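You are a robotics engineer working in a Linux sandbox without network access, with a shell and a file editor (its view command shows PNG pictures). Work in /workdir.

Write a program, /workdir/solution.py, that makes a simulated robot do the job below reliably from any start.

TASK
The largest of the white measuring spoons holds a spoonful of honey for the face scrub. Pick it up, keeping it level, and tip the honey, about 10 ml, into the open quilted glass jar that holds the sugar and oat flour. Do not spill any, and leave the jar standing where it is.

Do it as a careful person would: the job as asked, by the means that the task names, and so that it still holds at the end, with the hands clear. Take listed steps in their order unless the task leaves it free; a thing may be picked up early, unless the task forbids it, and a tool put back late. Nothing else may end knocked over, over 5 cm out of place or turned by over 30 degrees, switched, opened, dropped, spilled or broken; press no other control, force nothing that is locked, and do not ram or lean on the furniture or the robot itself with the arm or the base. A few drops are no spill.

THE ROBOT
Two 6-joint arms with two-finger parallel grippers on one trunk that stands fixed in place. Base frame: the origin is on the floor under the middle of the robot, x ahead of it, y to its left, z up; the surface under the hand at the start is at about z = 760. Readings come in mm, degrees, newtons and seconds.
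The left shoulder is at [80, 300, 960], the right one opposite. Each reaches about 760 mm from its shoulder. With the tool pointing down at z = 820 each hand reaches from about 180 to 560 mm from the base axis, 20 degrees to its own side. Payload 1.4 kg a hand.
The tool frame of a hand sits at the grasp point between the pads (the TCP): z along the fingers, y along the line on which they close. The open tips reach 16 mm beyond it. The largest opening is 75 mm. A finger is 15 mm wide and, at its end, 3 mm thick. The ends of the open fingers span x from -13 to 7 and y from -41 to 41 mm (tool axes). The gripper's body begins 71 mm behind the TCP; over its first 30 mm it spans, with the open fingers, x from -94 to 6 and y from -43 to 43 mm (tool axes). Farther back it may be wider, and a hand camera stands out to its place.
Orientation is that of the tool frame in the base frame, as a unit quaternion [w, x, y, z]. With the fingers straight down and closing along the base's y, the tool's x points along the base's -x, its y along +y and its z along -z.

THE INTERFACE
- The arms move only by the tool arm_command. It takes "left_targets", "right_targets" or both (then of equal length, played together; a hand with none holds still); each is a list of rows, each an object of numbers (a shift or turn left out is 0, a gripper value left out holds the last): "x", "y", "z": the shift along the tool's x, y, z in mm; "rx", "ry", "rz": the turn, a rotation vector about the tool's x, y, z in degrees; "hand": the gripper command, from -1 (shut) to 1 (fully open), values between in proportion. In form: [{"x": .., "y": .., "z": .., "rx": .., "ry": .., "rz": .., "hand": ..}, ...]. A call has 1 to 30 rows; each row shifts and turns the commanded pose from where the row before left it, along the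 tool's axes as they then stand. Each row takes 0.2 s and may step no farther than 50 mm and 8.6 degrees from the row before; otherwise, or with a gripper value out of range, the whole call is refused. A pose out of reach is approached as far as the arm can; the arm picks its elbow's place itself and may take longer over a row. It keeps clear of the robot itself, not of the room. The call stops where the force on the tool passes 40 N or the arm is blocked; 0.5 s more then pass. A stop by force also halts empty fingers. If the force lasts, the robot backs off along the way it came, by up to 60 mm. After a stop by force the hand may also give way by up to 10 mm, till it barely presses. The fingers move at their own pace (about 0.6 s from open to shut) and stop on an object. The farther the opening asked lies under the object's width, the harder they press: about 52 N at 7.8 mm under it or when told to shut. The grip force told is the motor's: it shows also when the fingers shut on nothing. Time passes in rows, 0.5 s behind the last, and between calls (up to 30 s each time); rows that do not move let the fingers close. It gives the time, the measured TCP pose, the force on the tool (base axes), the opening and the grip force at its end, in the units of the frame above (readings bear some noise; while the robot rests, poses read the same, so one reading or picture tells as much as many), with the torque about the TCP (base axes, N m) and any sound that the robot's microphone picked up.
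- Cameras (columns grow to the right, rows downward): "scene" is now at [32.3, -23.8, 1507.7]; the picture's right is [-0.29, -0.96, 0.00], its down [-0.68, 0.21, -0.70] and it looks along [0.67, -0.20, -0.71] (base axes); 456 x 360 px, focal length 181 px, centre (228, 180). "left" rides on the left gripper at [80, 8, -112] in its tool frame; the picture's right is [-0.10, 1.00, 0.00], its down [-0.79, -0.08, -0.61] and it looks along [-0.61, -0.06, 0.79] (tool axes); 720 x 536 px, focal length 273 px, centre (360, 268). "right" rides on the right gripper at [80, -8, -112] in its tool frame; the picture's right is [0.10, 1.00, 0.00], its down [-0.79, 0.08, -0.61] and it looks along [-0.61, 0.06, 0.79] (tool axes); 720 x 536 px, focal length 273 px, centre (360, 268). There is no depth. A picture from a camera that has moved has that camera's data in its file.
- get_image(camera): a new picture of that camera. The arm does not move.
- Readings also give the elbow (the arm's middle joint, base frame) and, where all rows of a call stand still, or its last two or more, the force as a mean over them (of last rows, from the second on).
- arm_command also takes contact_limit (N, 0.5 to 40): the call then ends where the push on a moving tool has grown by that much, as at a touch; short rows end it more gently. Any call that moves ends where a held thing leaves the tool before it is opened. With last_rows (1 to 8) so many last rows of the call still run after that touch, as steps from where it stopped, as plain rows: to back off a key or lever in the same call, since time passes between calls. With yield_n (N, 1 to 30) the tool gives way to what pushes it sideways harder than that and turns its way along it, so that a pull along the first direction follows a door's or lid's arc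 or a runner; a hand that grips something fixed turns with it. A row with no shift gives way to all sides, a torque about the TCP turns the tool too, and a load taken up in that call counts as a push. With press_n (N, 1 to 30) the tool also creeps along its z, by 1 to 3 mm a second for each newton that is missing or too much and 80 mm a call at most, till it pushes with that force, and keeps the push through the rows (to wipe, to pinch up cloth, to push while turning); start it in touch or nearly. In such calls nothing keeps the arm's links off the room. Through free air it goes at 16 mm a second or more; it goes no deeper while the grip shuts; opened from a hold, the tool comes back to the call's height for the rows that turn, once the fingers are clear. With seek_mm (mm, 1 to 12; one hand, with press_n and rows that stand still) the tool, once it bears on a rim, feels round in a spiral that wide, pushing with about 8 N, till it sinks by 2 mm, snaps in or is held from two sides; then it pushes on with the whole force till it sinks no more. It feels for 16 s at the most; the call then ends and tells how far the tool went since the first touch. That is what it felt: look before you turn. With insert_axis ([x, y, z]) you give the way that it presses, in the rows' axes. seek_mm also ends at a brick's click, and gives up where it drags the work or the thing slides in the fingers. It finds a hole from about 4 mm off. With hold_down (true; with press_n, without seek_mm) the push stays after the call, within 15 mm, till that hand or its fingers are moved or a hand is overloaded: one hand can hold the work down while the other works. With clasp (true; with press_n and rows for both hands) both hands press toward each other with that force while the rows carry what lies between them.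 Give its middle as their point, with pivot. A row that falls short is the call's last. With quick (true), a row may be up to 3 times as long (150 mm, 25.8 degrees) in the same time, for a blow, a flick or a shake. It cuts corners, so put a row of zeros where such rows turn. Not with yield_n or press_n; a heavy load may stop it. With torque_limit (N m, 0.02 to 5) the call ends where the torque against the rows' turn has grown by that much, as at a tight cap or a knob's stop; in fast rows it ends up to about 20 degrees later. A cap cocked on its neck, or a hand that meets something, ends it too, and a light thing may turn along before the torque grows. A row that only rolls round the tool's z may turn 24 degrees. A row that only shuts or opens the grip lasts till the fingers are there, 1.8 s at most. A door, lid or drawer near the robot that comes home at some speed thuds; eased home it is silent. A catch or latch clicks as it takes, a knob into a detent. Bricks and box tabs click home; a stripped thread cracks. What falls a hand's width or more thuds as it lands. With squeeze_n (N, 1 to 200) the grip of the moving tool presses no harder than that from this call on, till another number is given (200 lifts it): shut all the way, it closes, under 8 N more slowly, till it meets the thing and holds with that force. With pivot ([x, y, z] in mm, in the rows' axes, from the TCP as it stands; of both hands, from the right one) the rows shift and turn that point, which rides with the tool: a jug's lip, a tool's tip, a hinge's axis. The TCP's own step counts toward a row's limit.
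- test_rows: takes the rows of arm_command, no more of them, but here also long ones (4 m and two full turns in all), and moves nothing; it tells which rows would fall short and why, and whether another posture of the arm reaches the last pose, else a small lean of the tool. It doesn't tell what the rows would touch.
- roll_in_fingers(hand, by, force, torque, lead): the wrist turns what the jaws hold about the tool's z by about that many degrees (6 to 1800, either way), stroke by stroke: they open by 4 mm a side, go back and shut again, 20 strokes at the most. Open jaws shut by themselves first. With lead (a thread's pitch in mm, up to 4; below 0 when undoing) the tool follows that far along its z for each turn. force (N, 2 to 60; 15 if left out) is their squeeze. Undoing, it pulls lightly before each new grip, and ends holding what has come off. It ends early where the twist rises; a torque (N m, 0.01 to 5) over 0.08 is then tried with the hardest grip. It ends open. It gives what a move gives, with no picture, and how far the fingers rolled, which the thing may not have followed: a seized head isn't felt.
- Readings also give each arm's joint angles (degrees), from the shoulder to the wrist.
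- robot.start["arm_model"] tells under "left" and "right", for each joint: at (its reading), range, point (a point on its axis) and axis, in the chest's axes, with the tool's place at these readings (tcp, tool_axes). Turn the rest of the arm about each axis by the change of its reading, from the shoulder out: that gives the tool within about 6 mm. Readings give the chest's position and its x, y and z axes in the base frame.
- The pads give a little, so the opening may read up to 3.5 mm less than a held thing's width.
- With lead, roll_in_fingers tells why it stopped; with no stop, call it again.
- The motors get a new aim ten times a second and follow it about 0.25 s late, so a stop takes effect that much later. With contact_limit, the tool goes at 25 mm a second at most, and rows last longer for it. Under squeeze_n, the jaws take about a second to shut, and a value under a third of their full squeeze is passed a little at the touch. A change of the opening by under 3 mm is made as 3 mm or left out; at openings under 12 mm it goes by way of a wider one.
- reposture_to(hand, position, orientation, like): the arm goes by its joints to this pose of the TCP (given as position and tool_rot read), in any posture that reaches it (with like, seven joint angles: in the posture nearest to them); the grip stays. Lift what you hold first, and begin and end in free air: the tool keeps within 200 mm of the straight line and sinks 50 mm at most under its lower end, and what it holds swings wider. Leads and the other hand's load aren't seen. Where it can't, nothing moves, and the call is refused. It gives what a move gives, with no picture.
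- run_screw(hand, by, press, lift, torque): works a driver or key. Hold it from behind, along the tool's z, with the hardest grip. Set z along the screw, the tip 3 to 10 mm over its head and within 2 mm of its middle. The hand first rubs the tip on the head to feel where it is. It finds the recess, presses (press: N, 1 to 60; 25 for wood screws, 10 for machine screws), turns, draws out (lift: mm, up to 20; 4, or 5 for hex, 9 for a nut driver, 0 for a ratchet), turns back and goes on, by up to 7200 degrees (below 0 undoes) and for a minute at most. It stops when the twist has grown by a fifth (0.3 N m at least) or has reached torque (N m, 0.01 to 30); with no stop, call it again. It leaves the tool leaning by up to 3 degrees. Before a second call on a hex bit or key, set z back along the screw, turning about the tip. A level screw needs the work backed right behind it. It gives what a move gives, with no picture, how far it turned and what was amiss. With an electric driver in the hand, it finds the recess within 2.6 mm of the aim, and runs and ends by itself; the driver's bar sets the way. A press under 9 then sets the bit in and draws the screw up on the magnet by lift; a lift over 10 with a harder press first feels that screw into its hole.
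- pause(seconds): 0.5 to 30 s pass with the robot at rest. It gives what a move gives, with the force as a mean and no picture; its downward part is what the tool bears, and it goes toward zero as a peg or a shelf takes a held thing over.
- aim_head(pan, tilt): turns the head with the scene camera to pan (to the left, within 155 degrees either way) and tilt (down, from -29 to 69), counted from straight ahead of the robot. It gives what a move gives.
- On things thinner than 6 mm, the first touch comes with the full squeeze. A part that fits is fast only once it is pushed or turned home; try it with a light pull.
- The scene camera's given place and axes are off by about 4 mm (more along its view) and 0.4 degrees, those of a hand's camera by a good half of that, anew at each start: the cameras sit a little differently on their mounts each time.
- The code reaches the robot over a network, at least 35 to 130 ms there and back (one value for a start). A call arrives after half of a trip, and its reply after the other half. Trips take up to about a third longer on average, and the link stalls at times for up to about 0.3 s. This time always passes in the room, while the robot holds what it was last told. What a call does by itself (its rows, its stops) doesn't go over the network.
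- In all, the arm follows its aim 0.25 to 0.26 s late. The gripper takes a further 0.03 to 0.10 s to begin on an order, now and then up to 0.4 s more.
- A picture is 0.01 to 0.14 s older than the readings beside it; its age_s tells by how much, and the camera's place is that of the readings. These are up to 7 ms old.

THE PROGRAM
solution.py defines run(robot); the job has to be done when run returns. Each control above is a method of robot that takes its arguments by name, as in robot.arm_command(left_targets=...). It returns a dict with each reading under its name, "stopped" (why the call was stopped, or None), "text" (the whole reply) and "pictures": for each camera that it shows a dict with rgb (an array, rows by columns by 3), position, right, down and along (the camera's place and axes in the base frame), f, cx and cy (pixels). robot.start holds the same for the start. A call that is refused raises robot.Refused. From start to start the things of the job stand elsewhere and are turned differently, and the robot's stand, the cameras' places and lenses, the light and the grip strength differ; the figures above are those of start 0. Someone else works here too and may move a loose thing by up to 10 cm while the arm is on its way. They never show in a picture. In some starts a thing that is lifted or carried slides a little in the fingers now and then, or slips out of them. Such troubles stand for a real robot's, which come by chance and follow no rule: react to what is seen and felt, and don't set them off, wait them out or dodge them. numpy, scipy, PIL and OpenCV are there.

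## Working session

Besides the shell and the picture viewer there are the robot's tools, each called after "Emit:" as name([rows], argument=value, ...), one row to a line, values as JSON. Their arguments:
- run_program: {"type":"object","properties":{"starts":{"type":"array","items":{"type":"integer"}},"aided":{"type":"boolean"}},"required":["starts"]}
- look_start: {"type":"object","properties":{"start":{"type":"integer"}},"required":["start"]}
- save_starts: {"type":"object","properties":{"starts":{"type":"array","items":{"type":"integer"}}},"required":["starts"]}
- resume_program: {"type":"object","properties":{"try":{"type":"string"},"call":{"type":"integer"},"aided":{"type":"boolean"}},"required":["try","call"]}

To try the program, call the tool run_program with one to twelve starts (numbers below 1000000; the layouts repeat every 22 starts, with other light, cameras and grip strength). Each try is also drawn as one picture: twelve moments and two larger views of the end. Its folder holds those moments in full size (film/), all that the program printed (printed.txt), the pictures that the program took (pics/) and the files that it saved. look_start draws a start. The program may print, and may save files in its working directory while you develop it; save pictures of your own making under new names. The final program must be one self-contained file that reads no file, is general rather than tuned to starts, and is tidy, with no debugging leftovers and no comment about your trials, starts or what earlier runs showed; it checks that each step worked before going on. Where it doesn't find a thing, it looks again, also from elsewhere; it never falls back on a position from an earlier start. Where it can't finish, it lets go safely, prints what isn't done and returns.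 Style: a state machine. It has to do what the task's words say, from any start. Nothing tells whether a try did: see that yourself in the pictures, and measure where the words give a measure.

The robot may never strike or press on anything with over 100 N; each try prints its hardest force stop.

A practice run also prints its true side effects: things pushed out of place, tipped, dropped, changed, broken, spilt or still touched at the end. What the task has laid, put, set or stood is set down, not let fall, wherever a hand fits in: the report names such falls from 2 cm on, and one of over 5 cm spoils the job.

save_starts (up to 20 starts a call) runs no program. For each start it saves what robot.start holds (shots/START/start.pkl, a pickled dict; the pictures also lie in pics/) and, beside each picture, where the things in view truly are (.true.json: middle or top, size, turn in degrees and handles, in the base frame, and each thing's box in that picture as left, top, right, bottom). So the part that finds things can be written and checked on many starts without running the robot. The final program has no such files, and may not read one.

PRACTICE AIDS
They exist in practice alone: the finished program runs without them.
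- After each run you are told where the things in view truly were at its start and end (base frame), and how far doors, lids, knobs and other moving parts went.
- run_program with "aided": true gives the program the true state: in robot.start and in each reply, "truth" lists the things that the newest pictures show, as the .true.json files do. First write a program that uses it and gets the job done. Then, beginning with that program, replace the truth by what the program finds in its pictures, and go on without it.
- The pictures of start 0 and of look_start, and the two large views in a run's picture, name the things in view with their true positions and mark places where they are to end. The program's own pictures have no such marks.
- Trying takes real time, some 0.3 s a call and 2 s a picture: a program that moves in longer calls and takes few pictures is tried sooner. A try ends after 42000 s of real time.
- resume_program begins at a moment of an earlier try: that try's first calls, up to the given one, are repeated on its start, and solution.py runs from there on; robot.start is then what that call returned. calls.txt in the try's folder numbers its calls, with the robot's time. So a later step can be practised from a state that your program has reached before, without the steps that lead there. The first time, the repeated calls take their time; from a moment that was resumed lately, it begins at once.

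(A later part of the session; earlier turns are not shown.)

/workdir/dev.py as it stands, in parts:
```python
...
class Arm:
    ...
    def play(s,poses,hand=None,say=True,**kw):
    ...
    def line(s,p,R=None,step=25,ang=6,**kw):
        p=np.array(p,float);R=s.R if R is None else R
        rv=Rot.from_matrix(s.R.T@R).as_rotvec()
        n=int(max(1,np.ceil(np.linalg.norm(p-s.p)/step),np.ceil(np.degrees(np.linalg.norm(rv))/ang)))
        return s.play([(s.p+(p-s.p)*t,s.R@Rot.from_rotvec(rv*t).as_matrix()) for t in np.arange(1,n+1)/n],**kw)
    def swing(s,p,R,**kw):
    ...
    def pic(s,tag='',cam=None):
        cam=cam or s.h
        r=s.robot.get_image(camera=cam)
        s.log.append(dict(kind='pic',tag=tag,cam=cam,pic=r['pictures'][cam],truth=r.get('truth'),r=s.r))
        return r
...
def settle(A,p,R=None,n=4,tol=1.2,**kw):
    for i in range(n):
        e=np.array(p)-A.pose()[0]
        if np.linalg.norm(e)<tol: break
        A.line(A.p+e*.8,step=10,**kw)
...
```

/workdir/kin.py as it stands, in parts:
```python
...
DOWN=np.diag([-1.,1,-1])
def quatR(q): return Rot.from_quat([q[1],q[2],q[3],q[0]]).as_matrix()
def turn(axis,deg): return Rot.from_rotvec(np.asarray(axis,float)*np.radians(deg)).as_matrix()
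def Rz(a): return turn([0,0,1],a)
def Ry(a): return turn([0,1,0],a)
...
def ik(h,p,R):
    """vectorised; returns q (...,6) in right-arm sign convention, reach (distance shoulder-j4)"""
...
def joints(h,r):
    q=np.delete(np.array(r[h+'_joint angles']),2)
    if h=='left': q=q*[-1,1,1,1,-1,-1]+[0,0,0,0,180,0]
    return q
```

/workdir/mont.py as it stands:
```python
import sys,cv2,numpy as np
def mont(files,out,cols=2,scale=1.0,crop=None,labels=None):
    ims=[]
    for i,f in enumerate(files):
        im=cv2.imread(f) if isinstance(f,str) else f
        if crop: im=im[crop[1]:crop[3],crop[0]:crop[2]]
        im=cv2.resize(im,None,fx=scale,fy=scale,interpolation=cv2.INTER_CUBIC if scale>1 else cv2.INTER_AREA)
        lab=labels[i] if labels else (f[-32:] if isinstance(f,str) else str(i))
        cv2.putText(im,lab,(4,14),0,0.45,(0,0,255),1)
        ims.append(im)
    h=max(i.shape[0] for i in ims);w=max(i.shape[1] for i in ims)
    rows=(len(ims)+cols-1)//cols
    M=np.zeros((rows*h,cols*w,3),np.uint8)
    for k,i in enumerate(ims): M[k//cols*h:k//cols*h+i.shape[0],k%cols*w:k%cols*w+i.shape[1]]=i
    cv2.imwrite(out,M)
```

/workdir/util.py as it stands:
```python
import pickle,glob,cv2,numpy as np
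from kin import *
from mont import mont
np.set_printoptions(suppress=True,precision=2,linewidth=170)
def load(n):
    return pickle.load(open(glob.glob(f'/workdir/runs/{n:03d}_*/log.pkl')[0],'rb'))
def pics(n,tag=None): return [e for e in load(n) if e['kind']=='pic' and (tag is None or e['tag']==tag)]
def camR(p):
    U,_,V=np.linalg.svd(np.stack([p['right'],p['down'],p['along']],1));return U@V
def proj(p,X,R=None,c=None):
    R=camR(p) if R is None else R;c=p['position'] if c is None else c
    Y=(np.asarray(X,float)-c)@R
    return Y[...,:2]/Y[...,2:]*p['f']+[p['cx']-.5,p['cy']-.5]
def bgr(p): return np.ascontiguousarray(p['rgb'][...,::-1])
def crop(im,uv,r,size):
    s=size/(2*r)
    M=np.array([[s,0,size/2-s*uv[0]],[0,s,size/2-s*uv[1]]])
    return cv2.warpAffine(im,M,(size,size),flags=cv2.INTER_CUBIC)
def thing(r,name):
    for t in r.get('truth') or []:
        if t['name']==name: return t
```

Emit:
run_program(starts=[22], aided=true)

```text
start 22: the program ran to its end; ended at 73 s after 85 calls; force stops 0; side effects: spilled 10 ml or g; something was spilt; picture: runs/005_start22/film.png
truly, at the start (base frame, mm): large measuring spoon middle [451.0, -85.0, 769.0], turned -10.0 degrees; quilted glass jar middle [561.0, 1.0, 811.0], turned -90.0 degrees; vanilla cap middle [510.0, 295.0, 858.0], turned -78.0 degrees; vanilla extract bottle middle [510.0, 295.0, 811.0], turned -78.0 degrees; mixing spatula middle [520.0, -225.0, 762.0], turned -12.0 degrees; small measuring spoon middle [541.0, -349.0, 765.0], turned -2.0 degrees; lid middle [585.0, 365.0, 834.0], turned -80.0 degrees; medium measuring spoon middle [559.0, -300.0, 766.0], turned 7.0 degrees; metal screw band middle [535.0, 199.0, 768.0], turned -60.0 degrees; flat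 metal lid middle [535.0, 198.0, 761.0], turned -76.0 degrees; lavender oil bottle middle [585.0, 365.0, 800.0], turned -80.0 degrees; gift jar lid middle [505.0, 550.0, 811.0], turned -90.0 degrees; kitchen scale middle [525.0, -525.0, 769.0], turned -90.0 degrees; honey bottle middle [566.0, 91.0, 788.0], turned -66.0 degrees; small gift jar middle [505.0, 550.0, 788.0], turned -90.0 degrees; kitchen scale tare button middle [439.0, -580.0, 779.0], slid to -0.0 (shut 0.0, open 2.0)
truly, at the end (base frame, mm): large measuring spoon middle [452.0, -88.0, 769.0], turned -4.0 degrees; quilted glass jar middle [561.0, 1.0, 811.0], turned -90.0 degrees; vanilla cap middle [510.0, 295.0, 858.0], turned -78.0 degrees; vanilla extract bottle middle [510.0, 295.0, 811.0], turned -78.0 degrees; mixing spatula middle [520.0, -225.0, 762.0], turned -12.0 degrees; metal screw band middle [535.0, 199.0, 768.0], turned -60.0 degrees; flat metal lid middle [535.0, 198.0, 761.0], turned -76.0 degrees; honey bottle middle [566.0, 91.0, 788.0], turned -66.0 degrees; medium measuring spoon middle [559.0, -300.0, 766.0], turned 7.0 degrees; small measuring spoon middle [541.0, -349.0, 765.0], turned -2.0 degrees; tea tree oil bottle middle [550.0, 435.0, 800.0], turned -105.0 degrees; honey cap middle [643.0, 125.0, 788.0], turned -66.0 degrees; honey flip lid middle [655.0, 130.0, 789.0], turned to 0.0 degrees (shut 0.0, open 165.0); gift jar lid middle [505.0, 550.0, 811.0], turned -90.0 degrees; small gift jar middle [505.0, 550.0, 788.0], turned -90.0 degrees; brown sugar tub lid middle [735.0, 385.0, 832.0], turned -76.0 degrees
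truly, parts that move: kitchen scale tare button slides from 0 (shut) to 2 (open) mm: -0 at the start, -0 to -0 on the way, -0 at the end; honey flip lid turns from 0 (shut) to 165 (open) degrees: 0 at the start, 0 to 0 on the way, 0 at the end
ilt90 {'centre': [491.0, -32.0, 907.0], 'yaw': -6.0, 'tilt': 91, 'foot_top_z': [874.0, 940.0]}
wait90 {'centre': [491.0, -32.0, 907.0], 'yaw': -6.0, 'tilt': 91, 'foot_top_z': [874.0, 940.0]}
right t 48.8 p [474.8 -48.1 909.6] err [-29.7 -50.4  -0.1] [-4.1  0.5  4.2] q [ 11.  56. 112. -88.  27. 109.] F [-1.5, 0.6, 2.0] gap 19.8 26.0 
tilt100 {'centre': [490.0, -34.0, 908.0], 'yaw': -4.0, 'tilt': 97, 'foot_top_z': [874.0, 942.0]}
right t 50.2 p [478.2 -47.5 913.4] err [-25.4 -44.7   5.7] [-13.5   1.7   4.1] q [ 11.  56. 111. -88.  27. 110.] F [-1.6, -0.6, 2.2] gap 19.8 25.4 
tilt110 {'centre': [494.0, -34.0, 912.0], 'yaw': -4.0, 'tilt': 97, 'foot_top_z': [878.0, 945.0]}
right t 51.7 p [481.7 -47.3 915.6] err [-21.1 -39.8  10.7] [-22.9   3.2   4.2] q [ 11.  57. 110. -88.  27. 111.] F [-3.1, 0.1, 1.7] gap 19.8 26.6 
tilt120 {'centre': [497.0, -33.0, 914.0], 'yaw': -4.0, 'tilt': 98, 'foot_top_z': [880.0, 948.0]}
wait120 {'centre': [497.0, -33.0, 914.0], 'yaw': -4.0, 'tilt': 98, 'foot_top_z': [880.0, 948.0]}
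right t 61.0 p [485.7 -14.5 894.2] err [-24.4 -48.5  -4.8] [ 3.9 -0.3  4.8] q [32. 68. 18. 85. 94. 47.] F [-2.5, -2.2, -0.9] gap 19.8 25.9 
back {'centre': [499.0, -21.0, 880.0], 'yaw': -14.0, 'tilt': 3, 'foot_top_z': [869.0, 891.0]}
right t 63.7 p [ 423.6 -135.2  883.1] err [-15.6 -52.3 -16.9] [2.6 0.6 4.4] q [22. 30. 87. 53. 92. 28.] F [-1.1, 0.3, -0.9] gap 19.8 25.6 
right t 66.2 p [ 426.5 -131.   784.7] err [-12.7 -48.1  -5.3] [ 3.1 -0.7  4.6] q [23. 39. 98. 33. 92. 28.] F [-1.0, -1.7, 3.0] gap 19.8 25.7 
right t 67.6 p [430.6 -92.4 780.8] err [-18.1 -47.8  -6. ] [ 3.6 -0.4  4.6] q [27. 43. 91. 35. 92. 32.] F [-5.0, -3.2, 1.4] gap 19.8 25.7 
right t 68.3 p [435.9 -83.6 781.8] err [-19.  -46.4  -4.9] [ 3.7 -0.4  4.7] q [28. 45. 88. 37. 92. 33.] F [-4.9, -3.8, 1.1] gap 19.8 26.0 
right t 69.1 p [437.5 -82.8 781.2] err [-19.4 -46.   -4.6] [ 3.7 -0.4  4.7] q [28. 45. 87. 37. 92. 33.] F [-3.8, -3.3, 0.7] gap 19.8 25.7 
set {'centre': [452.0, -88.0, 769.0], 'yaw': -4.0, 'tilt': 3, 'foot_top_z': [759.0, 779.0]}
right t 71.2 p [438.3 -83.4 781.2] err [-18.6 -46.6  -4.6] [ 3.7 -0.4  4.6] q [28. 45. 87. 37. 92. 33.] F [0.0, 0.1, 0.2] gap 40.6 0.1 
open {'centre': [452.0, -88.0, 769.0], 'yaw': -4.0, 'tilt': 0, 'foot_top_z': [760.0, 778.0]}
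right t 72.9 p [ 421.  -136.2  880.5] err [-18.2 -53.3 -19.5] [2.7 0.6 4.2] q [22. 30. 88. 52. 92. 28.] F [2.6, 1.9, -2.7] gap 40.6 0.1 
end {'centre': [452.0, -88.0, 769.0], 'yaw': -4.0, 'tilt': 0, 'foot_top_z': [760.0, 778.0]}
```

```bash
cd /workdir && head -52 runs/005_start22/printed.txt | cut -c1-175; python3 -c "
from util import *
for e in load(5):
    if e['kind']=='move':
        ex=[l for l in e['r']['text'].split('\n') if not l.startswith(('left_','right_','chest','head','time_s')) and 'joints allow' not in l]
        if ex: print(e['r']['time_s'],ex)
P=pics(5);tags=['down','grip','above','tilt10','tilt20','tilt30','wait30','tilt50','wait60','wait90']
ims=[];lab=[]
for t in tags:
    for e in P:
        if e['tag']==t:
            s=thing(e,'large measuring spoon')
            ims.append(crop(bgr(e['pic']),[360,280] if e['cam']=='right' else proj(e['pic'],e['r']['right_position']),170 if e['cam']=='right' else 80,320));lab.append(t)
mont(ims,'v/a.png',4,labels=lab)
"
```

```text
right t 1.0 p [ 400.8 -281.1  928.4] err [ 0.8 -1.1 -1.6] [0.1 0.4 0.1] q [ 3. 17. 96. 58. 90.  3.] F [3.3, 0.2, -1.0] gap 74.9 0.1 
left t 3.7 p [421.  231.7 926.9] err [ 1.   1.7 -3.1] [0.3 1.  0.5] q [ -2.  13. 104.  49. 122.  63.] F [1.7, 0.4, -0.4] gap 74.9 0.0 
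right t 5.8 p [438.2 -83.  910. ] err [-1.  -0.1  0. ] [ 0.3 -0.2  0.4] q [29. 38. 68. 65. 96. 38.] F [-8.0, -4.9, -2.3] gap 41.0 0.1 
right t 7.1 p [441.  -80.3 821.1] err [1.8 2.6 6.1] [ 0.6 -0.5  0.3] q [29. 43. 80. 48. 96. 38.] F [2.3, 1.2, 2.0] gap 41.0 0.0 
right t 7.9 p [439.  -82.7 815.7] err [1.3 2.3 5.6] [ 0.5 -0.3  0.1] q [29. 43. 82. 46. 96. 38.] F [2.2, 0.8, 1.2] gap 41.0 0.0 
over {'centre': [451.0, -85.0, 769.0], 'yaw': -10.0, 'tilt': 0, 'foot_top_z': [760.0, 778.0]}
right t 9.4 p [440.5 -81.6 788.7] err [2.8 3.4 6.6] [ 0.6 -0.5  0.1] q [29. 46. 84. 42. 96. 38.] F [-0.9, 1.1, 2.2] gap 41.0 0.1 
right t 10.2 p [438.4 -82.7 780.6] err [1.7 3.4 5.4] [ 0.6 -0.4  0.1] q [29. 46. 85. 40. 96. 38.] F [-4.3, -1.9, 2.4] gap 41.0 0.0 
down {'centre': [451.0, -85.0, 769.0], 'yaw': -10.0, 'tilt': 0, 'foot_top_z': [760.0, 778.0]}
right t 13.3 p [438.4 -83.1 780.7] err [1.7 3.  5.5] [ 0.4 -0.4  0.1] q [29. 46. 85. 40. 96. 38.] F [-0.3, -0.3, 2.1] gap 19.8 21.3 
grip {'centre': [451.0, -88.0, 769.0], 'yaw': -8.0, 'tilt': 0, 'foot_top_z': [760.0, 778.0]}
right t 15.1 p [432.  -86.6 796.2] err [-4.7 -0.5 -9. ] [-0.4  1.2  0.2] q [29. 45. 84. 45. 96. 38.] F [0.6, -0.2, -3.5] gap 19.8 21.0 
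lift {'centre': [445.0, -92.0, 783.0], 'yaw': -8.0, 'tilt': 2, 'foot_top_z': [772.0, 794.0]}
right t 17.6 p [433.9 -87.1 884.6] err [ -2.8  -1.  -10.6] [-0.4  1.3  0.3] q [28. 39. 72. 62. 96. 38.] F [-0.2, -0.4, -1.5] gap 19.8 21.4 
(np.float64(-27.87025673048859), -10, -80)
right t 20.1 p [478.2 -20.1 894.8] err [-31.9 -54.1  -4.2] [0.6 0.2 4.5] q [32. 67. 19. 87. 97. 48.] F [-6.0, -3.8, -0.5] gap 19.8 21.4 
above {'centre': [491.0, -27.0, 880.0], 'yaw': -14.0, 'tilt': 1, 'foot_top_z': [870.0, 889.0]}
right t 21.6 p [475.2 -19.1 889.9] err [-34.9 -53.5 -11.2] [-0.7  0.8  4.3] q [30. 52. 50. 67. 90. 47.] F [7.5, 3.5, 1.1] gap 19.8 20.8 
tilt10 {'centre': [488.0, -22.0, 875.0], 'yaw': -13.0, 'tilt': 8, 'foot_top_z': [860.0, 889.0]}
right t 23.0 p [476.3 -19.4 893. ] err [-33.7 -53.2  -9.9] [-0.6  0.7  4.3] q [27. 45. 64. 54. 81. 46.] F [7.6, 3.5, 0.8] gap 19.8 20.6 
tilt20 {'centre': [488.0, -20.0, 877.0], 'yaw': -13.0, 'tilt': 18, 'foot_top_z': [858.0, 896.0]}
right t 24.5 p [474.6 -20.2 895.2] err [-35.2 -52.5  -9.1] [-0.9  0.6  4.5] q [25. 40. 76. 42. 72. 46.] F [9.0, 3.2, 0.1] gap 19.8 20.9 
tilt30 {'centre': [487.0, -19.0, 879.0], 'yaw': -12.0, 'tilt': 28, 'foot_top_z': [855.0, 903.0]}
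wait30 {'centre': [487.0, -19.0, 879.0], 'yaw': -12.0, 'tilt': 28, 'foot_top_z': [855.0, 903.0]}
right t 30.7 p [474.5 -23.5 893.9] err [-34.9 -53.6 -11.2] [-1.2  0.6  4.5] q [22. 37. 86. 30. 63. 48.] F [3.1, 1.4, -1.3] gap 19.8 20.7 
tilt40 {'centre': [487.0, -20.0, 878.0], 'yaw': -12.0, 'tilt': 38, 'foot_top_z': [850.0, 906.0]}
right t 32.1 p [475.1 -26.2 894.8] err [-33.8 -53.4 -10.4] [-1.   0.8  4.6] q [19. 35. 94. 17. 54. 50.] F [4.3, 2.2, -0.6] gap 19.8 20.9 
tilt50 {'centre': [487.0, -20.0, 880.0], 'yaw': -11.0, 'tilt': 48, 'foot_top_z': [849.0, 911.0]}
right t 33.6 p [476.7 -28.9 900.8] err [-31.6 -52.6  -7.2] [-0.8  0.2  4.3] q [ 16.  35. 101.   2.  45.  56.] F [3.3, 1.4, -0.7] gap 19.8 21.1 
tilt60 {'centre': [490.0, -21.0, 887.0], 'yaw': -10.0, 'tilt': 59, 'foot_top_z': [855.0, 920.0]}
wait60 {'centre': [490.0, -21.0, 887.0], 'yaw': -10.0, 'tilt': 59, 'foot_top_z': [855.0, 920.0]}
right t 39.7 p [476.9 -33.5 911.2] err [-30.4 -52.1   1.4] [-0.3 -0.9  4.3] q [ 14.  36. 108. -16.  37.  64.] F [0.3, -0.3, 2.9] gap 19.8 21.3 
tilt70 {'centre': [491.0, -23.0, 901.0], 'yaw': -8.0, 'tilt': 70, 'foot_top_z': [868.0, 934.0]}
right t 41.2 p [477.1 -39.1 911.6] err [-29.3 -52.3   0.9] [-0.4 -0.6  3.8] q [ 12.  40. 113. -40.  31.  77.] F [-0.5, 0.2, 1.0] gap 19.8 21.0 
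tilt80 {'centre': [492.0, -27.0, 904.0], 'yaw': -8.0, 'tilt': 80, 'foot_top_z': [871.0, 937.0]}
right t 42.6 p [475.2 -45.1 910.8] err [-30.2 -52.8   0.1] [-0.2 -0.4  4.2] q [ 11.  49. 114. -70.  27.  96.] F [-2.0, -0.7, 3.9] gap 19.8 20.4 
tilt90 {'centre': [491.0, -32.0, 907.0], 'yaw': -6.0, 'tilt': 91, 'foot_top_z': [874.0, 940.0]}
wait90 {'centre': [491.0, -32.0, 907.0], 'yaw': -6.0, 'tilt': 91, 'foot_top_z': [874.0, 940.0]}
right t 48.8 p [474.8 -48.1 909.6] err [-29.7 -50.4  -0.1] [-4.1  0.5  4.2] q [ 11.  56. 112. -88.  27. 109.] F [-1.5, 0.6, 2.0] gap 19.8 26.0 
tilt100 {'centre': [490.0, -34.0, 908.0], 'yaw': -4.0, 'tilt': 97, 'foot_top_z': [874.0, 942.0]}
right t 50.2 p [478.2 -47.5 913.4] err [-25.4 -44.7   5.7] [-13.5   1.7   4.1] q [ 11.  56. 111. -88.  27. 110.] F [-1.6, -0.6, 2.2] gap 19.8 25.4 
tilt110 {'centre': [494.0, -34.0, 912.0], 'yaw': -4.0, 'tilt': 97, 'foot_top_z': [878.0, 945.0]}
right t 51.7 p [481.7 -47.3 915.6] err [-21.1 -39.8  10.7] [-22.9   3.2   4.2] q [ 11.  57. 110. -88.  27. 111.] F [-3.1, 0.1, 1.7] gap 19.8 26.6 
tilt120 {'centre': [497.0, -33.0, 914.0], 'yaw': -4.0, 'tilt': 98, 'foot_top_z': [880.0, 948.0]}
wait120 {'centre': [497.0, -33.0, 914.0], 'yaw': -4.0, 'tilt': 98, 'foot_top_z': [880.0, 948.0]}
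right t 61.0 p [485.7 -14.5 894.2] err [-24.4 -48.5  -4.8] [ 3.9 -0.3  4.8] q [32. 68. 18. 85. 94. 47.] F [-2.5, -2.2, -0.9] gap 19.8 25.9 
back {'centre': [499.0, -21.0, 880.0], 'yaw': -14.0, 'tilt': 3, 'foot_top_z': [869.0, 891.0]}
right t 63.7 p [ 423.6 -135.2  883.1] err [-15.6 -52.3 -16.9] [2.6 0.6 4.4] q [22. 30. 87. 53. 92. 28.] F [-1.1, 0.3, -0.9] gap 19.8 25.6 
right t 66.2 p [ 426.5 -131.   784.7] err [-12.7 -48.1  -5.3] [ 3.1 -0.7  4.6] q [23. 39. 98. 33. 92. 28.] F [-1.0, -1.7, 3.0] gap 19.8 25.7 
right t 67.6 p [430.6 -92.4 780.8] err [-18.1 -47.8  -6. ] [ 3.6 -0.4  4.6] q [27. 43. 91. 35. 92. 32.] F [-5.0, -3.2, 1.4] gap 19.8 25.7 
right t 68.3 p [435.9 -83.6 781.8] err [-19.  -46.4  -4.9] [ 3.7 -0.4  4.7] q [28. 45. 88. 37. 92. 33.] F [-4.9, -3.8, 1.1] gap 19.8 26.0 
right t 69.1 p [437.5 -82.8 781.2] err [-19.4 -46.   -4.6] [ 3.7 -0.4  4.7] q [28. 45. 87. 37. 92. 33.] F [-3.8, -3.3, 0.7] gap 19.8 25.7 
20.1 ['right hand out of reach, approached as far as the arm can: row 7 (row 7: joint 4 at its end (1 is at the shoulder); short by 4.0 mm and 0.0 degrees)']
61.0 ['right hand out of reach, approached as far as the arm can: row 20 (row 20: joint 4 at its end (1 is at the shoulder); short by 1.0 mm and 4.0 degrees)']
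```

View /workdir/v/a.png

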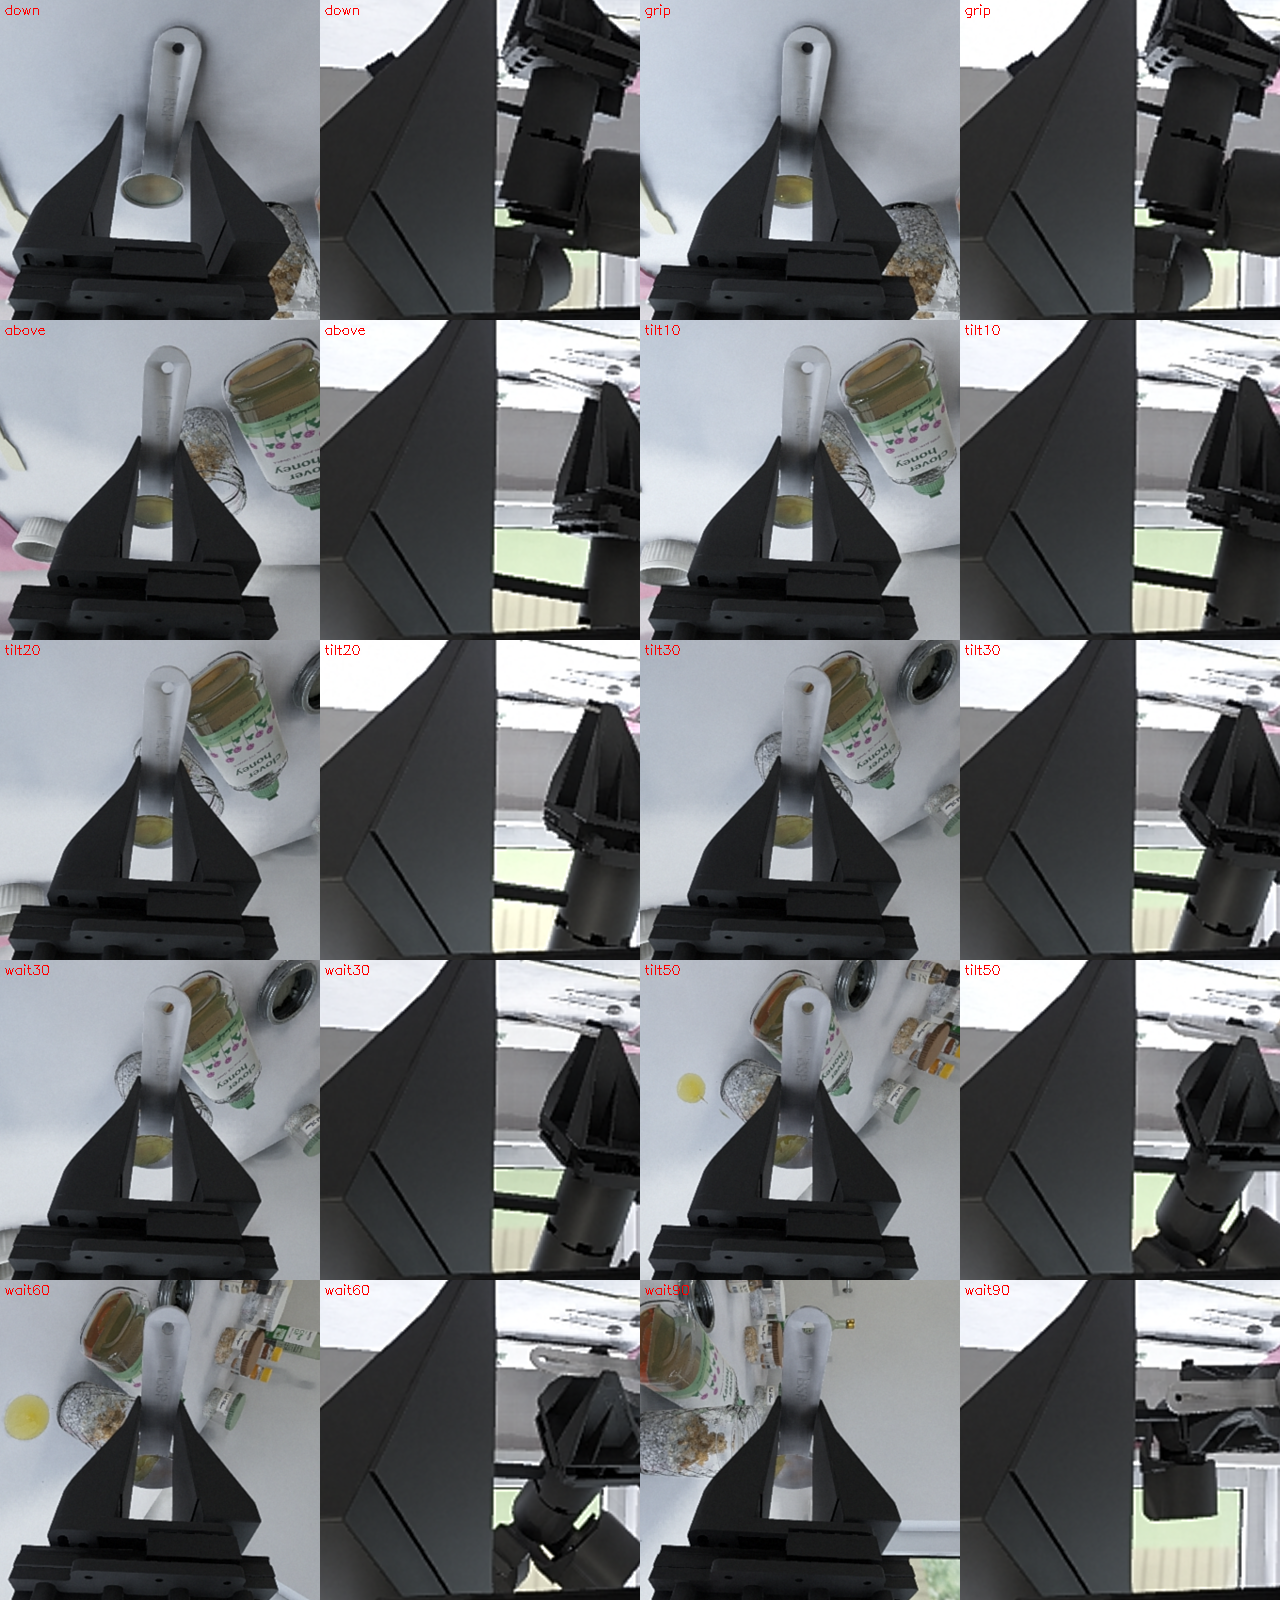

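```bash
cd /workdir && cat > exp.py <<'E'
def run(robot):
    log=[];A=Arm(robot,'right',log);L=Arm(robot,'left',log)
    try: go(robot,A,L)
    finally: pickle.dump(log,open('log.pkl','wb'))
def go(robot,A,L):
    S='large measuring spoon'
    def say(tag,both=False):
        t=thing(A.pic(tag),S)
        if both: t=thing(L.pic(tag),S) or t
        print(tag,t and {k:v for k,v in t.items() if k not in('name','size')});return t
    sp=thing(robot.start,S);jar=thing(robot.start,'quilted glass jar')
    c=np.array(sp['centre']);j=np.array(jar['centre']);u=Rz(sp['yaw'])[:,0]
    L.swing([330,150,960],Rz(-90)@Ry(-65)@DOWN)
    A.swing([340,-60,880],DOWN);A.pic('body','left')
    A.swing([350,-20,880],Rz(-90)@DOWN);A.pic('body','left')
    A.play([(A.p,A.R)]*4,hand=-0.45);A.pic('body','left')
    A.swing([400,-60,880],Ry(-45)@DOWN,hand=1);A.pic('body','left')
    L.swing([440,150,880],Rz(-90)@Ry(-50)@DOWN)
    B=c+u*44+[0,0,9];R=Rz(10)@Ry(-42)@DOWN;g=B-R@[0,0,7]*[1,1,0]+[0,0,2]
    A.swing(g+[0,0,70],R);A.line(g+[0,0,35]);settle(A,g+[0,0,35]);say('over')
    A.line(A.p-[0,0,28],step=8);settle(A,g);say('down',1)
    A.play([(A.p,A.R)]*8,hand=-1,squeeze_n=15);say('grip',1)
    A.line(A.p+[0,0,30],step=5);say('lift',1)
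    A.line(A.p+[-80,-40,0],Rz(30)@R,step=8,ang=3);say('moved',1)
    g=g+[-80,-40,0];settle(A,g+[0,0,8]);settle(A,g);say('set')
    A.play([(A.p,A.R)]*4,hand=1);sp=say('open');A.line(A.p+[0,0,70])
    c=np.array(sp['centre']);u=Rz(sp['yaw'])[:,0]
    R=Rz(sp['yaw'])@Ry(-40)@DOWN;g=c-u*18+[0,0,10]
    A.line(g+[0,0,50],R,hand=0.1);settle(A,g+[0,0,30]);A.line(A.p-[0,0,23],step=8);settle(A,g);say('down2',1)
    A.play([(A.p,A.R)]*8,hand=-1,squeeze_n=200);say('grip2',1)
    A.line(A.p+[0,0,70],step=5);say('lift2',1)
    R0=A.R
    for t in (10,15,20,25,30):
        A.line(A.p,turn(u,-t)@R0,ang=2);robot.pause(seconds=10);say('t%d'%t,1)
    A.line(A.p,R0,ang=3);settle(A,g+[0,0,8],n=6);settle(A,g);say('set2')
    A.play([(A.p,A.R)]*4,hand=0.1);say('open2');A.line(g+[0,0,120]);say('end')
E
cat kin.py dev.py exp.py > solution.py
```

```text
(no output)
```

Emit:
run_program(starts=[44], aided=true)

```text
start 44: the program ran to its end; ended at 124 s after 86 calls; force stops 0; side effects: spilled 4 ml or g; something was spilt; picture: runs/006_start44/film.png
truly, at the start (base frame, mm): large measuring spoon middle [451.0, -85.0, 769.0], turned -10.0 degrees; quilted glass jar middle [561.0, 1.0, 811.0], turned -90.0 degrees; vanilla cap middle [510.0, 295.0, 858.0], turned -78.0 degrees; vanilla extract bottle middle [510.0, 295.0, 811.0], turned -78.0 degrees; mixing spatula middle [520.0, -225.0, 762.0], turned -12.0 degrees; small measuring spoon middle [541.0, -349.0, 765.0], turned -2.0 degrees; medium measuring spoon middle [559.0, -300.0, 766.0], turned 7.0 degrees; metal screw band middle [535.0, 199.0, 768.0], turned -60.0 degrees; flat metal lid middle [535.0, 198.0, 761.0], turned -76.0 degrees; lavender oil bottle middle [585.0, 365.0, 800.0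], turned -80.0 degrees; gift jar lid middle [505.0, 550.0, 811.0], turned -90.0 degrees; kitchen scale middle [525.0, -525.0, 769.0], turned -90.0 degrees; honey bottle middle [566.0, 91.0, 788.0], turned -66.0 degrees; small gift jar middle [505.0, 550.0, 788.0], turned -90.0 degrees; kitchen scale tare button middle [439.0, -580.0, 779.0], slid to -0.0 (shut 0.0, open 2.0); brown sugar tub lid middle [735.0, 385.0, 832.0], turned -76.0 degrees
truly, at the end (base frame, mm): large measuring spoon middle [374.0, -151.0, 769.0], turned 19.0 degrees; quilted glass jar middle [561.0, 1.0, 811.0], turned -90.0 degrees; metal screw band middle [535.0, 199.0, 768.0], turned -60.0 degrees; honey bottle middle [566.0, 91.0, 788.0], turned -66.0 degrees; flat metal lid middle [535.0, 198.0, 761.0], turned -76.0 degrees; vanilla cap middle [510.0, 295.0, 858.0], turned -78.0 degrees; vanilla extract bottle middle [510.0, 295.0, 811.0], turned -78.0 degrees; mixing spatula middle [520.0, -225.0, 762.0], turned -12.0 degrees; honey cap middle [643.0, 125.0, 788.0], turned -66.0 degrees; lid middle [585.0, 365.0, 834.0], turned -80.0 degrees; lavender oil bottle middle [585.0, 365.0, 800.0], turned -80.0 degrees; medium measuring spoon middle [559.0, -300.0, 766.0], turned 7.0 degrees; small measuring spoon middle [541.0, -349.0, 765.0], turned -2.0 degrees; lid middle [550.0, 435.0, 834.0], turned -105.0 degrees; tea tree oil bottle middle [550.0, 435.0, 800.0], turned -105.0 degrees; brown sugar tub lid middle [735.0, 385.0, 832.0], turned -76.0 degrees
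truly, parts that move: kitchen scale tare button slides from 0 (shut) to 2 (open) mm: -0 at the start, -0 to -0 on the way, -0 at the end
q [ 40.   4. 142.  -0. 118.   6.] F [-2.5, -3.5, 0.2] gap 19.8 51.7 
t20 {'centre': [372.0, -157.0, 837.0], 'yaw': 19.0, 'tilt': 20, 'foot_top_z': [821.0, 854.0]}
right t 86.9 p [ 349.8 -154.1  845.2] err [-2.3 -0.3 -2.2] [0.6 0.4 0.1] q [ 43.   6. 141.   0. 124.   5.] F [-0.8, -2.9, 1.0] gap 19.8 51.7 
t25 {'centre': [371.0, -157.0, 837.0], 'yaw': 19.0, 'tilt': 25, 'foot_top_z': [818.0, 855.0]}
right t 98.9 p [ 349.  -154.7  844.3] err [-3.1 -0.9 -3.1] [ 0.7  0.4 -0.1] q [ 45.   9. 140.   1. 129.   5.] F [-1.3, -3.2, 0.4] gap 19.8 51.4 
t30 {'centre': [371.0, -158.0, 837.0], 'yaw': 19.0, 'tilt': 30, 'foot_top_z': [818.0, 857.0]}
right t 112.5 p [ 350.8 -153.3  844.7] err [-1.3  0.5 -2.7] [-0.6  0.6  0.5] q [ 29.  -0. 145.  -3.  97.   8.] F [3.5, 2.3, -0.1] gap 19.8 52.2 
right t 114.1 p [ 356.3 -152.   802.2] err [1.  1.2 0.9] [ 0.1 -0.3  0.3] q [ 29.  10. 149. -18.  97.   8.] F [-0.2, 2.4, 2.4] gap 19.8 51.7 
right t 115.1 p [ 355.3 -152.1  790.2] err [1.1 1.5 1.1] [ 0.  -0.2  0.2] q [ 29.  13. 150. -22.  97.   8.] F [-0.3, 0.2, 2.7] gap 19.8 52.0 
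right t 115.9 p [ 355.7 -151.8  788. ] err [1.8 2.2 1.4] [ 0.1 -0.3  0.3] q [ 29.  13. 150. -23.  97.   8.] F [-0.1, 1.0, 1.8] gap 19.8 52.1 
right t 116.7 p [ 353.8 -153.3  786.6] err [0.6 1.3 0.8] [-0.1 -0.   0.1] q [ 29.  13. 150. -23.  97.   8.] F [1.0, 1.5, 1.6] gap 19.8 51.8 
right t 117.5 p [ 353.8 -153.4  786.5] err [-0.3  0.6  0.4] [-0.1 -0.   0.1] q [ 29.  13. 150. -23.  97.   8.] F [-1.2, 0.6, 1.8] gap 19.8 52.1 
right t 118.3 p [ 353.5 -153.3  786.2] err [-1.5  0.1 -0.3] [-0.1 -0.   0.1] q [ 29.  14. 150. -23.  97.   8.] F [-1.1, -0.4, 2.1] gap 19.8 51.8 
right t 119.1 p [ 353.6 -152.6  779.8] err [-2.5  0.2 -0.9] [-0.2  0.2  0.2] q [ 29.  15. 150. -24.  97.   8.] F [-3.1, -0.9, 2.7] gap 19.8 52.3 
right t 119.9 p [ 355.2 -152.1  779.5] err [-1.9  0.6 -0.6] [-0.2  0.2  0.2] q [ 29.  16. 150. -24.  97.   8.] F [-1.7, 0.6, 2.0] gap 19.8 51.9 
set2 {'centre': [374.0, -151.0, 769.0], 'yaw': 19.0, 'tilt': 1, 'foot_top_z': [760.0, 779.0]}
right t 121.7 p [ 357.3 -151.2  780.8] err [0.2 1.5 0.7] [-0.1 -0.   0.1] q [ 29.  16. 149. -24.  97.   8.] F [-1.7, 0.1, 1.5] gap 40.8 0.1 
open2 {'centre': [374.0, -151.0, 769.0], 'yaw': 19.0, 'tilt': 0, 'foot_top_z': [760.0, 778.0]}
right t 123.4 p [ 353.6 -153.5  892.6] err [-1.3 -0.9 -6.4] [-0.4  0.5  0.3] q [ 29.  -7. 138.  10.  97.   8.] F [0.2, -0.6, -2.5] gap 40.8 0.1 
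end {'centre': [374.0, -151.0, 769.0], 'yaw': 19.0, 'tilt': 0, 'foot_top_z': [760.0, 778.0]}
```

```bash
cd /workdir && grep -B1 "centre" runs/006_start44/printed.txt | grep -v '^--' | sed -E 's/ err .* F / F /' | head -22| cut -c1-150; python3 -c "
from util import *
P=pics(6)
ims=[]
for e in [e for e in P if e['tag']=='body'][:3]:
    p=e['pic'];t=np.array(e['r']['right_position']);R=quatR(e['r']['right_tool_rot'])
    v,u=np.mgrid[-260:40:.5,-130:130:.5]
    X=t+np.stack([u,0*u,v] if not ims else [0*u-10,u,v],-1)@R.T
    uv=proj(p,X).astype(np.float32);im=cv2.remap(bgr(p),uv[...,0],uv[...,1],cv2.INTER_CUBIC);im=(255*(im/255)**.6).astype(np.uint8)
    for k in range(-120,131,20): cv2.line(im,(2*k+260,0),(2*k+260,600),(0,0,255) if k==0 else (255,200,0))
    for k in range(-260,41,20): cv2.line(im,(0,2*k+520),(520,2*k+520),(0,0,255) if k%100==0 else (255,200,0))
    ims.append(im);print(R.T@(p['position']-t))
mont(ims,'v/a.png',3)
ims=[];lab=[]
for t in ['down','grip','moved','grip2','t10','t15','t20','t25','t30','end']:
    e=[e for e in P if e['tag']==t][0]
    ims.append(crop(bgr(e['pic']),[360,240],150,320));lab.append(t)
mont(ims,'v/b.png',5,labels=lab)
"
```

```text
right t 15.3 p [489.7 -94.  814.4] F [-0.9, 0.7, 2.5] gap 74.8 0.2 
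over {'centre': [451.0, -85.0, 769.0], 'yaw': -10.0, 'tilt': 0, 'foot_top_z': [760.0, 778.0]}
right t 18.4 p [489.6 -93.8 779.2] F [-0.5, 1.0, 2.1] gap 74.8 0.1 
down {'centre': [451.0, -85.0, 769.0], 'yaw': -10.0, 'tilt': 0, 'foot_top_z': [760.0, 778.0]}
right t 22.9 p [489.5 -93.7 779. ] F [-2.3, -0.4, 2.5] gap 45.8 14.0 
grip {'centre': [451.0, -87.0, 769.0], 'yaw': -12.0, 'tilt': 0, 'foot_top_z': [760.0, 778.0]}
right t 24.9 p [482.6 -98.4 792.8] F [2.5, 1.8, -4.1] gap 45.8 14.1 
lift {'centre': [444.0, -92.0, 784.0], 'yaw': -12.0, 'tilt': 2, 'foot_top_z': [773.0, 794.0]}
right t 28.1 p [ 406.1 -135.2  799.4] F [3.6, 1.1, -0.5] gap 45.8 14.2 
moved {'centre': [367.0, -149.0, 789.0], 'yaw': 18.0, 'tilt': 2, 'foot_top_z': [778.0, 800.0]}
right t 32.4 p [ 410.  -133.7  779.7] F [2.4, 0.7, 0.1] gap 45.8 13.5 
set {'centre': [372.0, -147.0, 769.0], 'yaw': 18.0, 'tilt': 1, 'foot_top_z': [760.0, 779.0]}
right t 34.1 p [ 410.4 -133.2  779.9] F [0.5, 0.6, 1.0] gap 74.8 0.1 
open {'centre': [372.0, -147.0, 769.0], 'yaw': 18.0, 'tilt': 0, 'foot_top_z': [760.0, 778.0]}
right t 42.5 p [ 355.  -152.6  779.5] F [0.3, 0.6, 2.2] gap 41.8 0.1 
down2 {'centre': [372.0, -147.0, 769.0], 'yaw': 18.0, 'tilt': 0, 'foot_top_z': [760.0, 778.0]}
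right t 45.1 p [ 354.8 -152.2  779. ] F [-0.5, 0.4, 2.6] gap 19.8 52.3 
grip2 {'centre': [373.0, -150.0, 769.0], 'yaw': 20.0, 'tilt': 0, 'foot_top_z': [760.0, 778.0]}
right t 48.8 p [ 349.3 -155.6  840.6] F [0.5, 0.6, -3.4] gap 19.8 52.4 
lift2 {'centre': [367.0, -154.0, 829.0], 'yaw': 20.0, 'tilt': 1, 'foot_top_z': [818.0, 839.0]}
right t 50.8 p [ 350.4 -154.5  846.3] F [-2.0, -2.8, 0.0] gap 19.8 52.1 
t10 {'centre': [370.0, -155.0, 836.0], 'yaw': 19.0, 'tilt': 9, 'foot_top_z': [823.0, 849.0]}
[ -1.19 348.12 -49.63]
[ -1.19 348.12 -49.63]
[ -0.79 348.41 -51.41]
```

View /workdir/v/a.png

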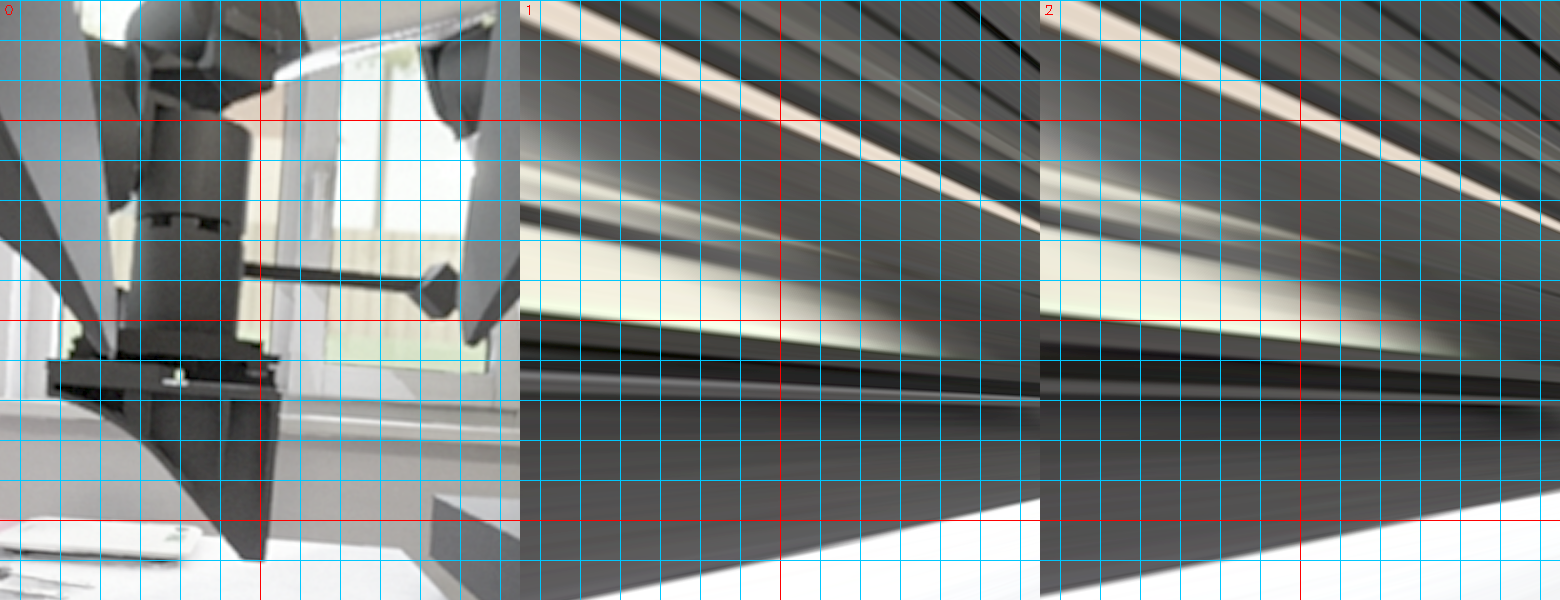

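View /workdir/v/b.png

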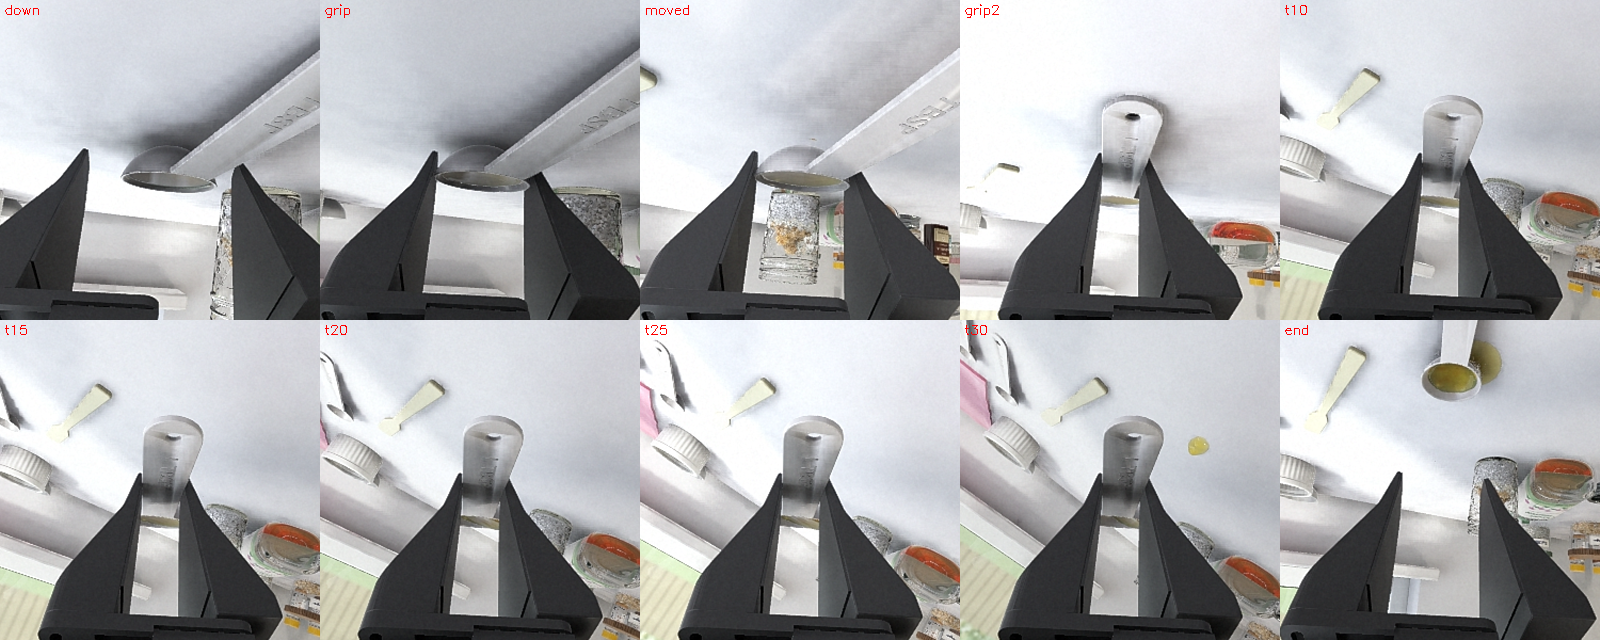

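```bash
cd /workdir && python3 -c "
from util import *
ims=[];lab=[]
def rect(p,c,z,L,s):
    v,u=np.mgrid[-L:L:1/s,-L:L:1/s];X=np.stack([-v,-u,0*u],-1)+[c[0],c[1],z]
    uv=proj(p,X).astype(np.float32);return cv2.remap(bgr(p),uv[...,0],uv[...,1],cv2.INTER_CUBIC)
P=[e for e in pics(5) if e['cam']=='right'][8:]
for e in P[:15]+P[-1:]:
    a=rect(e['pic'],[530,-52],760,50,1.8);b=crop(bgr(e['pic']),[358,315],40,180)
    ims.append(np.vstack([a[:180,:180],b]));lab.append(e['tag'])
mont(ims,'v/a.png',8,labels=lab)
"
```

```text
(no output)
```

View /workdir/v/a.png

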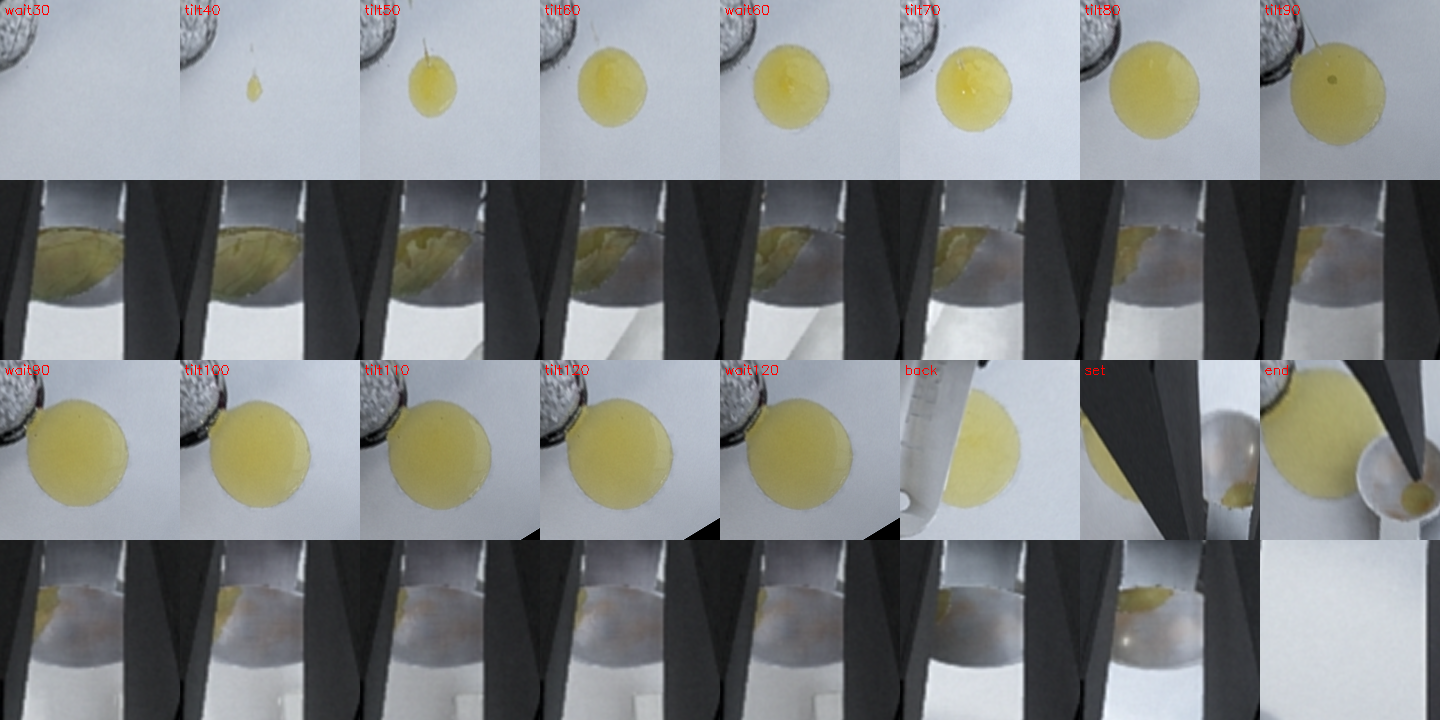

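```bash
cd /workdir && python3 -c "
from util import *
for n in (4,6):
  prev=None;rows=[]
  for e in load(n):
    if e['kind']=='move' and e['h']=='right':
        r=e['r'];qc=ik('right',*e['cmd'])[0];qm=ik('right',np.array(r['right_position']),quatR(r['right_tool_rot']))[0];qj=joints('right',r)
        if prev is not None: rows.append(np.r_[qm-prev,qm-qc,qj-qm])
        prev=qm
  rows=np.array(rows)
  for j in range(6):
    a=rows[rows[:,j]>.5,6+j];b=rows[rows[:,j]<-.5,6+j]
    print(n,j,'pos',np.percentile(a,[10,50,90]),'neg',np.percentile(b,[10,50,90]),'qj-qm',rows[:,12+j].mean().round(2),rows[:,12+j].std().round(2))
"
```

```text
4 0 pos [-0.4  -0.24 -0.01] neg [0.06 0.19 0.4 ] qj-qm 0.0 0.03
4 1 pos [-1.18 -0.88 -0.59] neg [0.34 0.56 1.05] qj-qm -0.01 0.06
4 2 pos [-0.59 -0.19  0.21] neg [-0.4   0.86  1.44] qj-qm 0.01 0.09
4 3 pos [-0.78 -0.4   0.12] neg [-0.35  0.15  0.46] qj-qm -0.01 0.08
4 4 pos [-0.63 -0.31 -0.14] neg [0.29 0.41 0.56] qj-qm 0.0 0.05
4 5 pos [-0.34 -0.13  0.13] neg [0.2  0.36 0.48] qj-qm -0.01 0.07
6 0 pos [-0.4  -0.32 -0.07] neg [0.21 0.21 0.23] qj-qm 0.0 0.05
6 1 pos [-0.72 -0.29 -0.02] neg [0.51 0.77 1.02] qj-qm 0.0 0.04
6 2 pos [-0.68 -0.28 -0.02] neg [0.32 0.64 0.81] qj-qm 0.01 0.05
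6 3 pos [-0.78 -0.32 -0.  ] neg [-0.08  0.14  0.63] qj-qm -0.02 0.08
6 4 pos [-0.73 -0.61 -0.5 ] neg [0.08 0.29 0.46] qj-qm -0.0 0.08
6 5 pos [-0.3  -0.28 -0.25] neg [0.15 0.34 0.46] qj-qm -0.0 0.05
```

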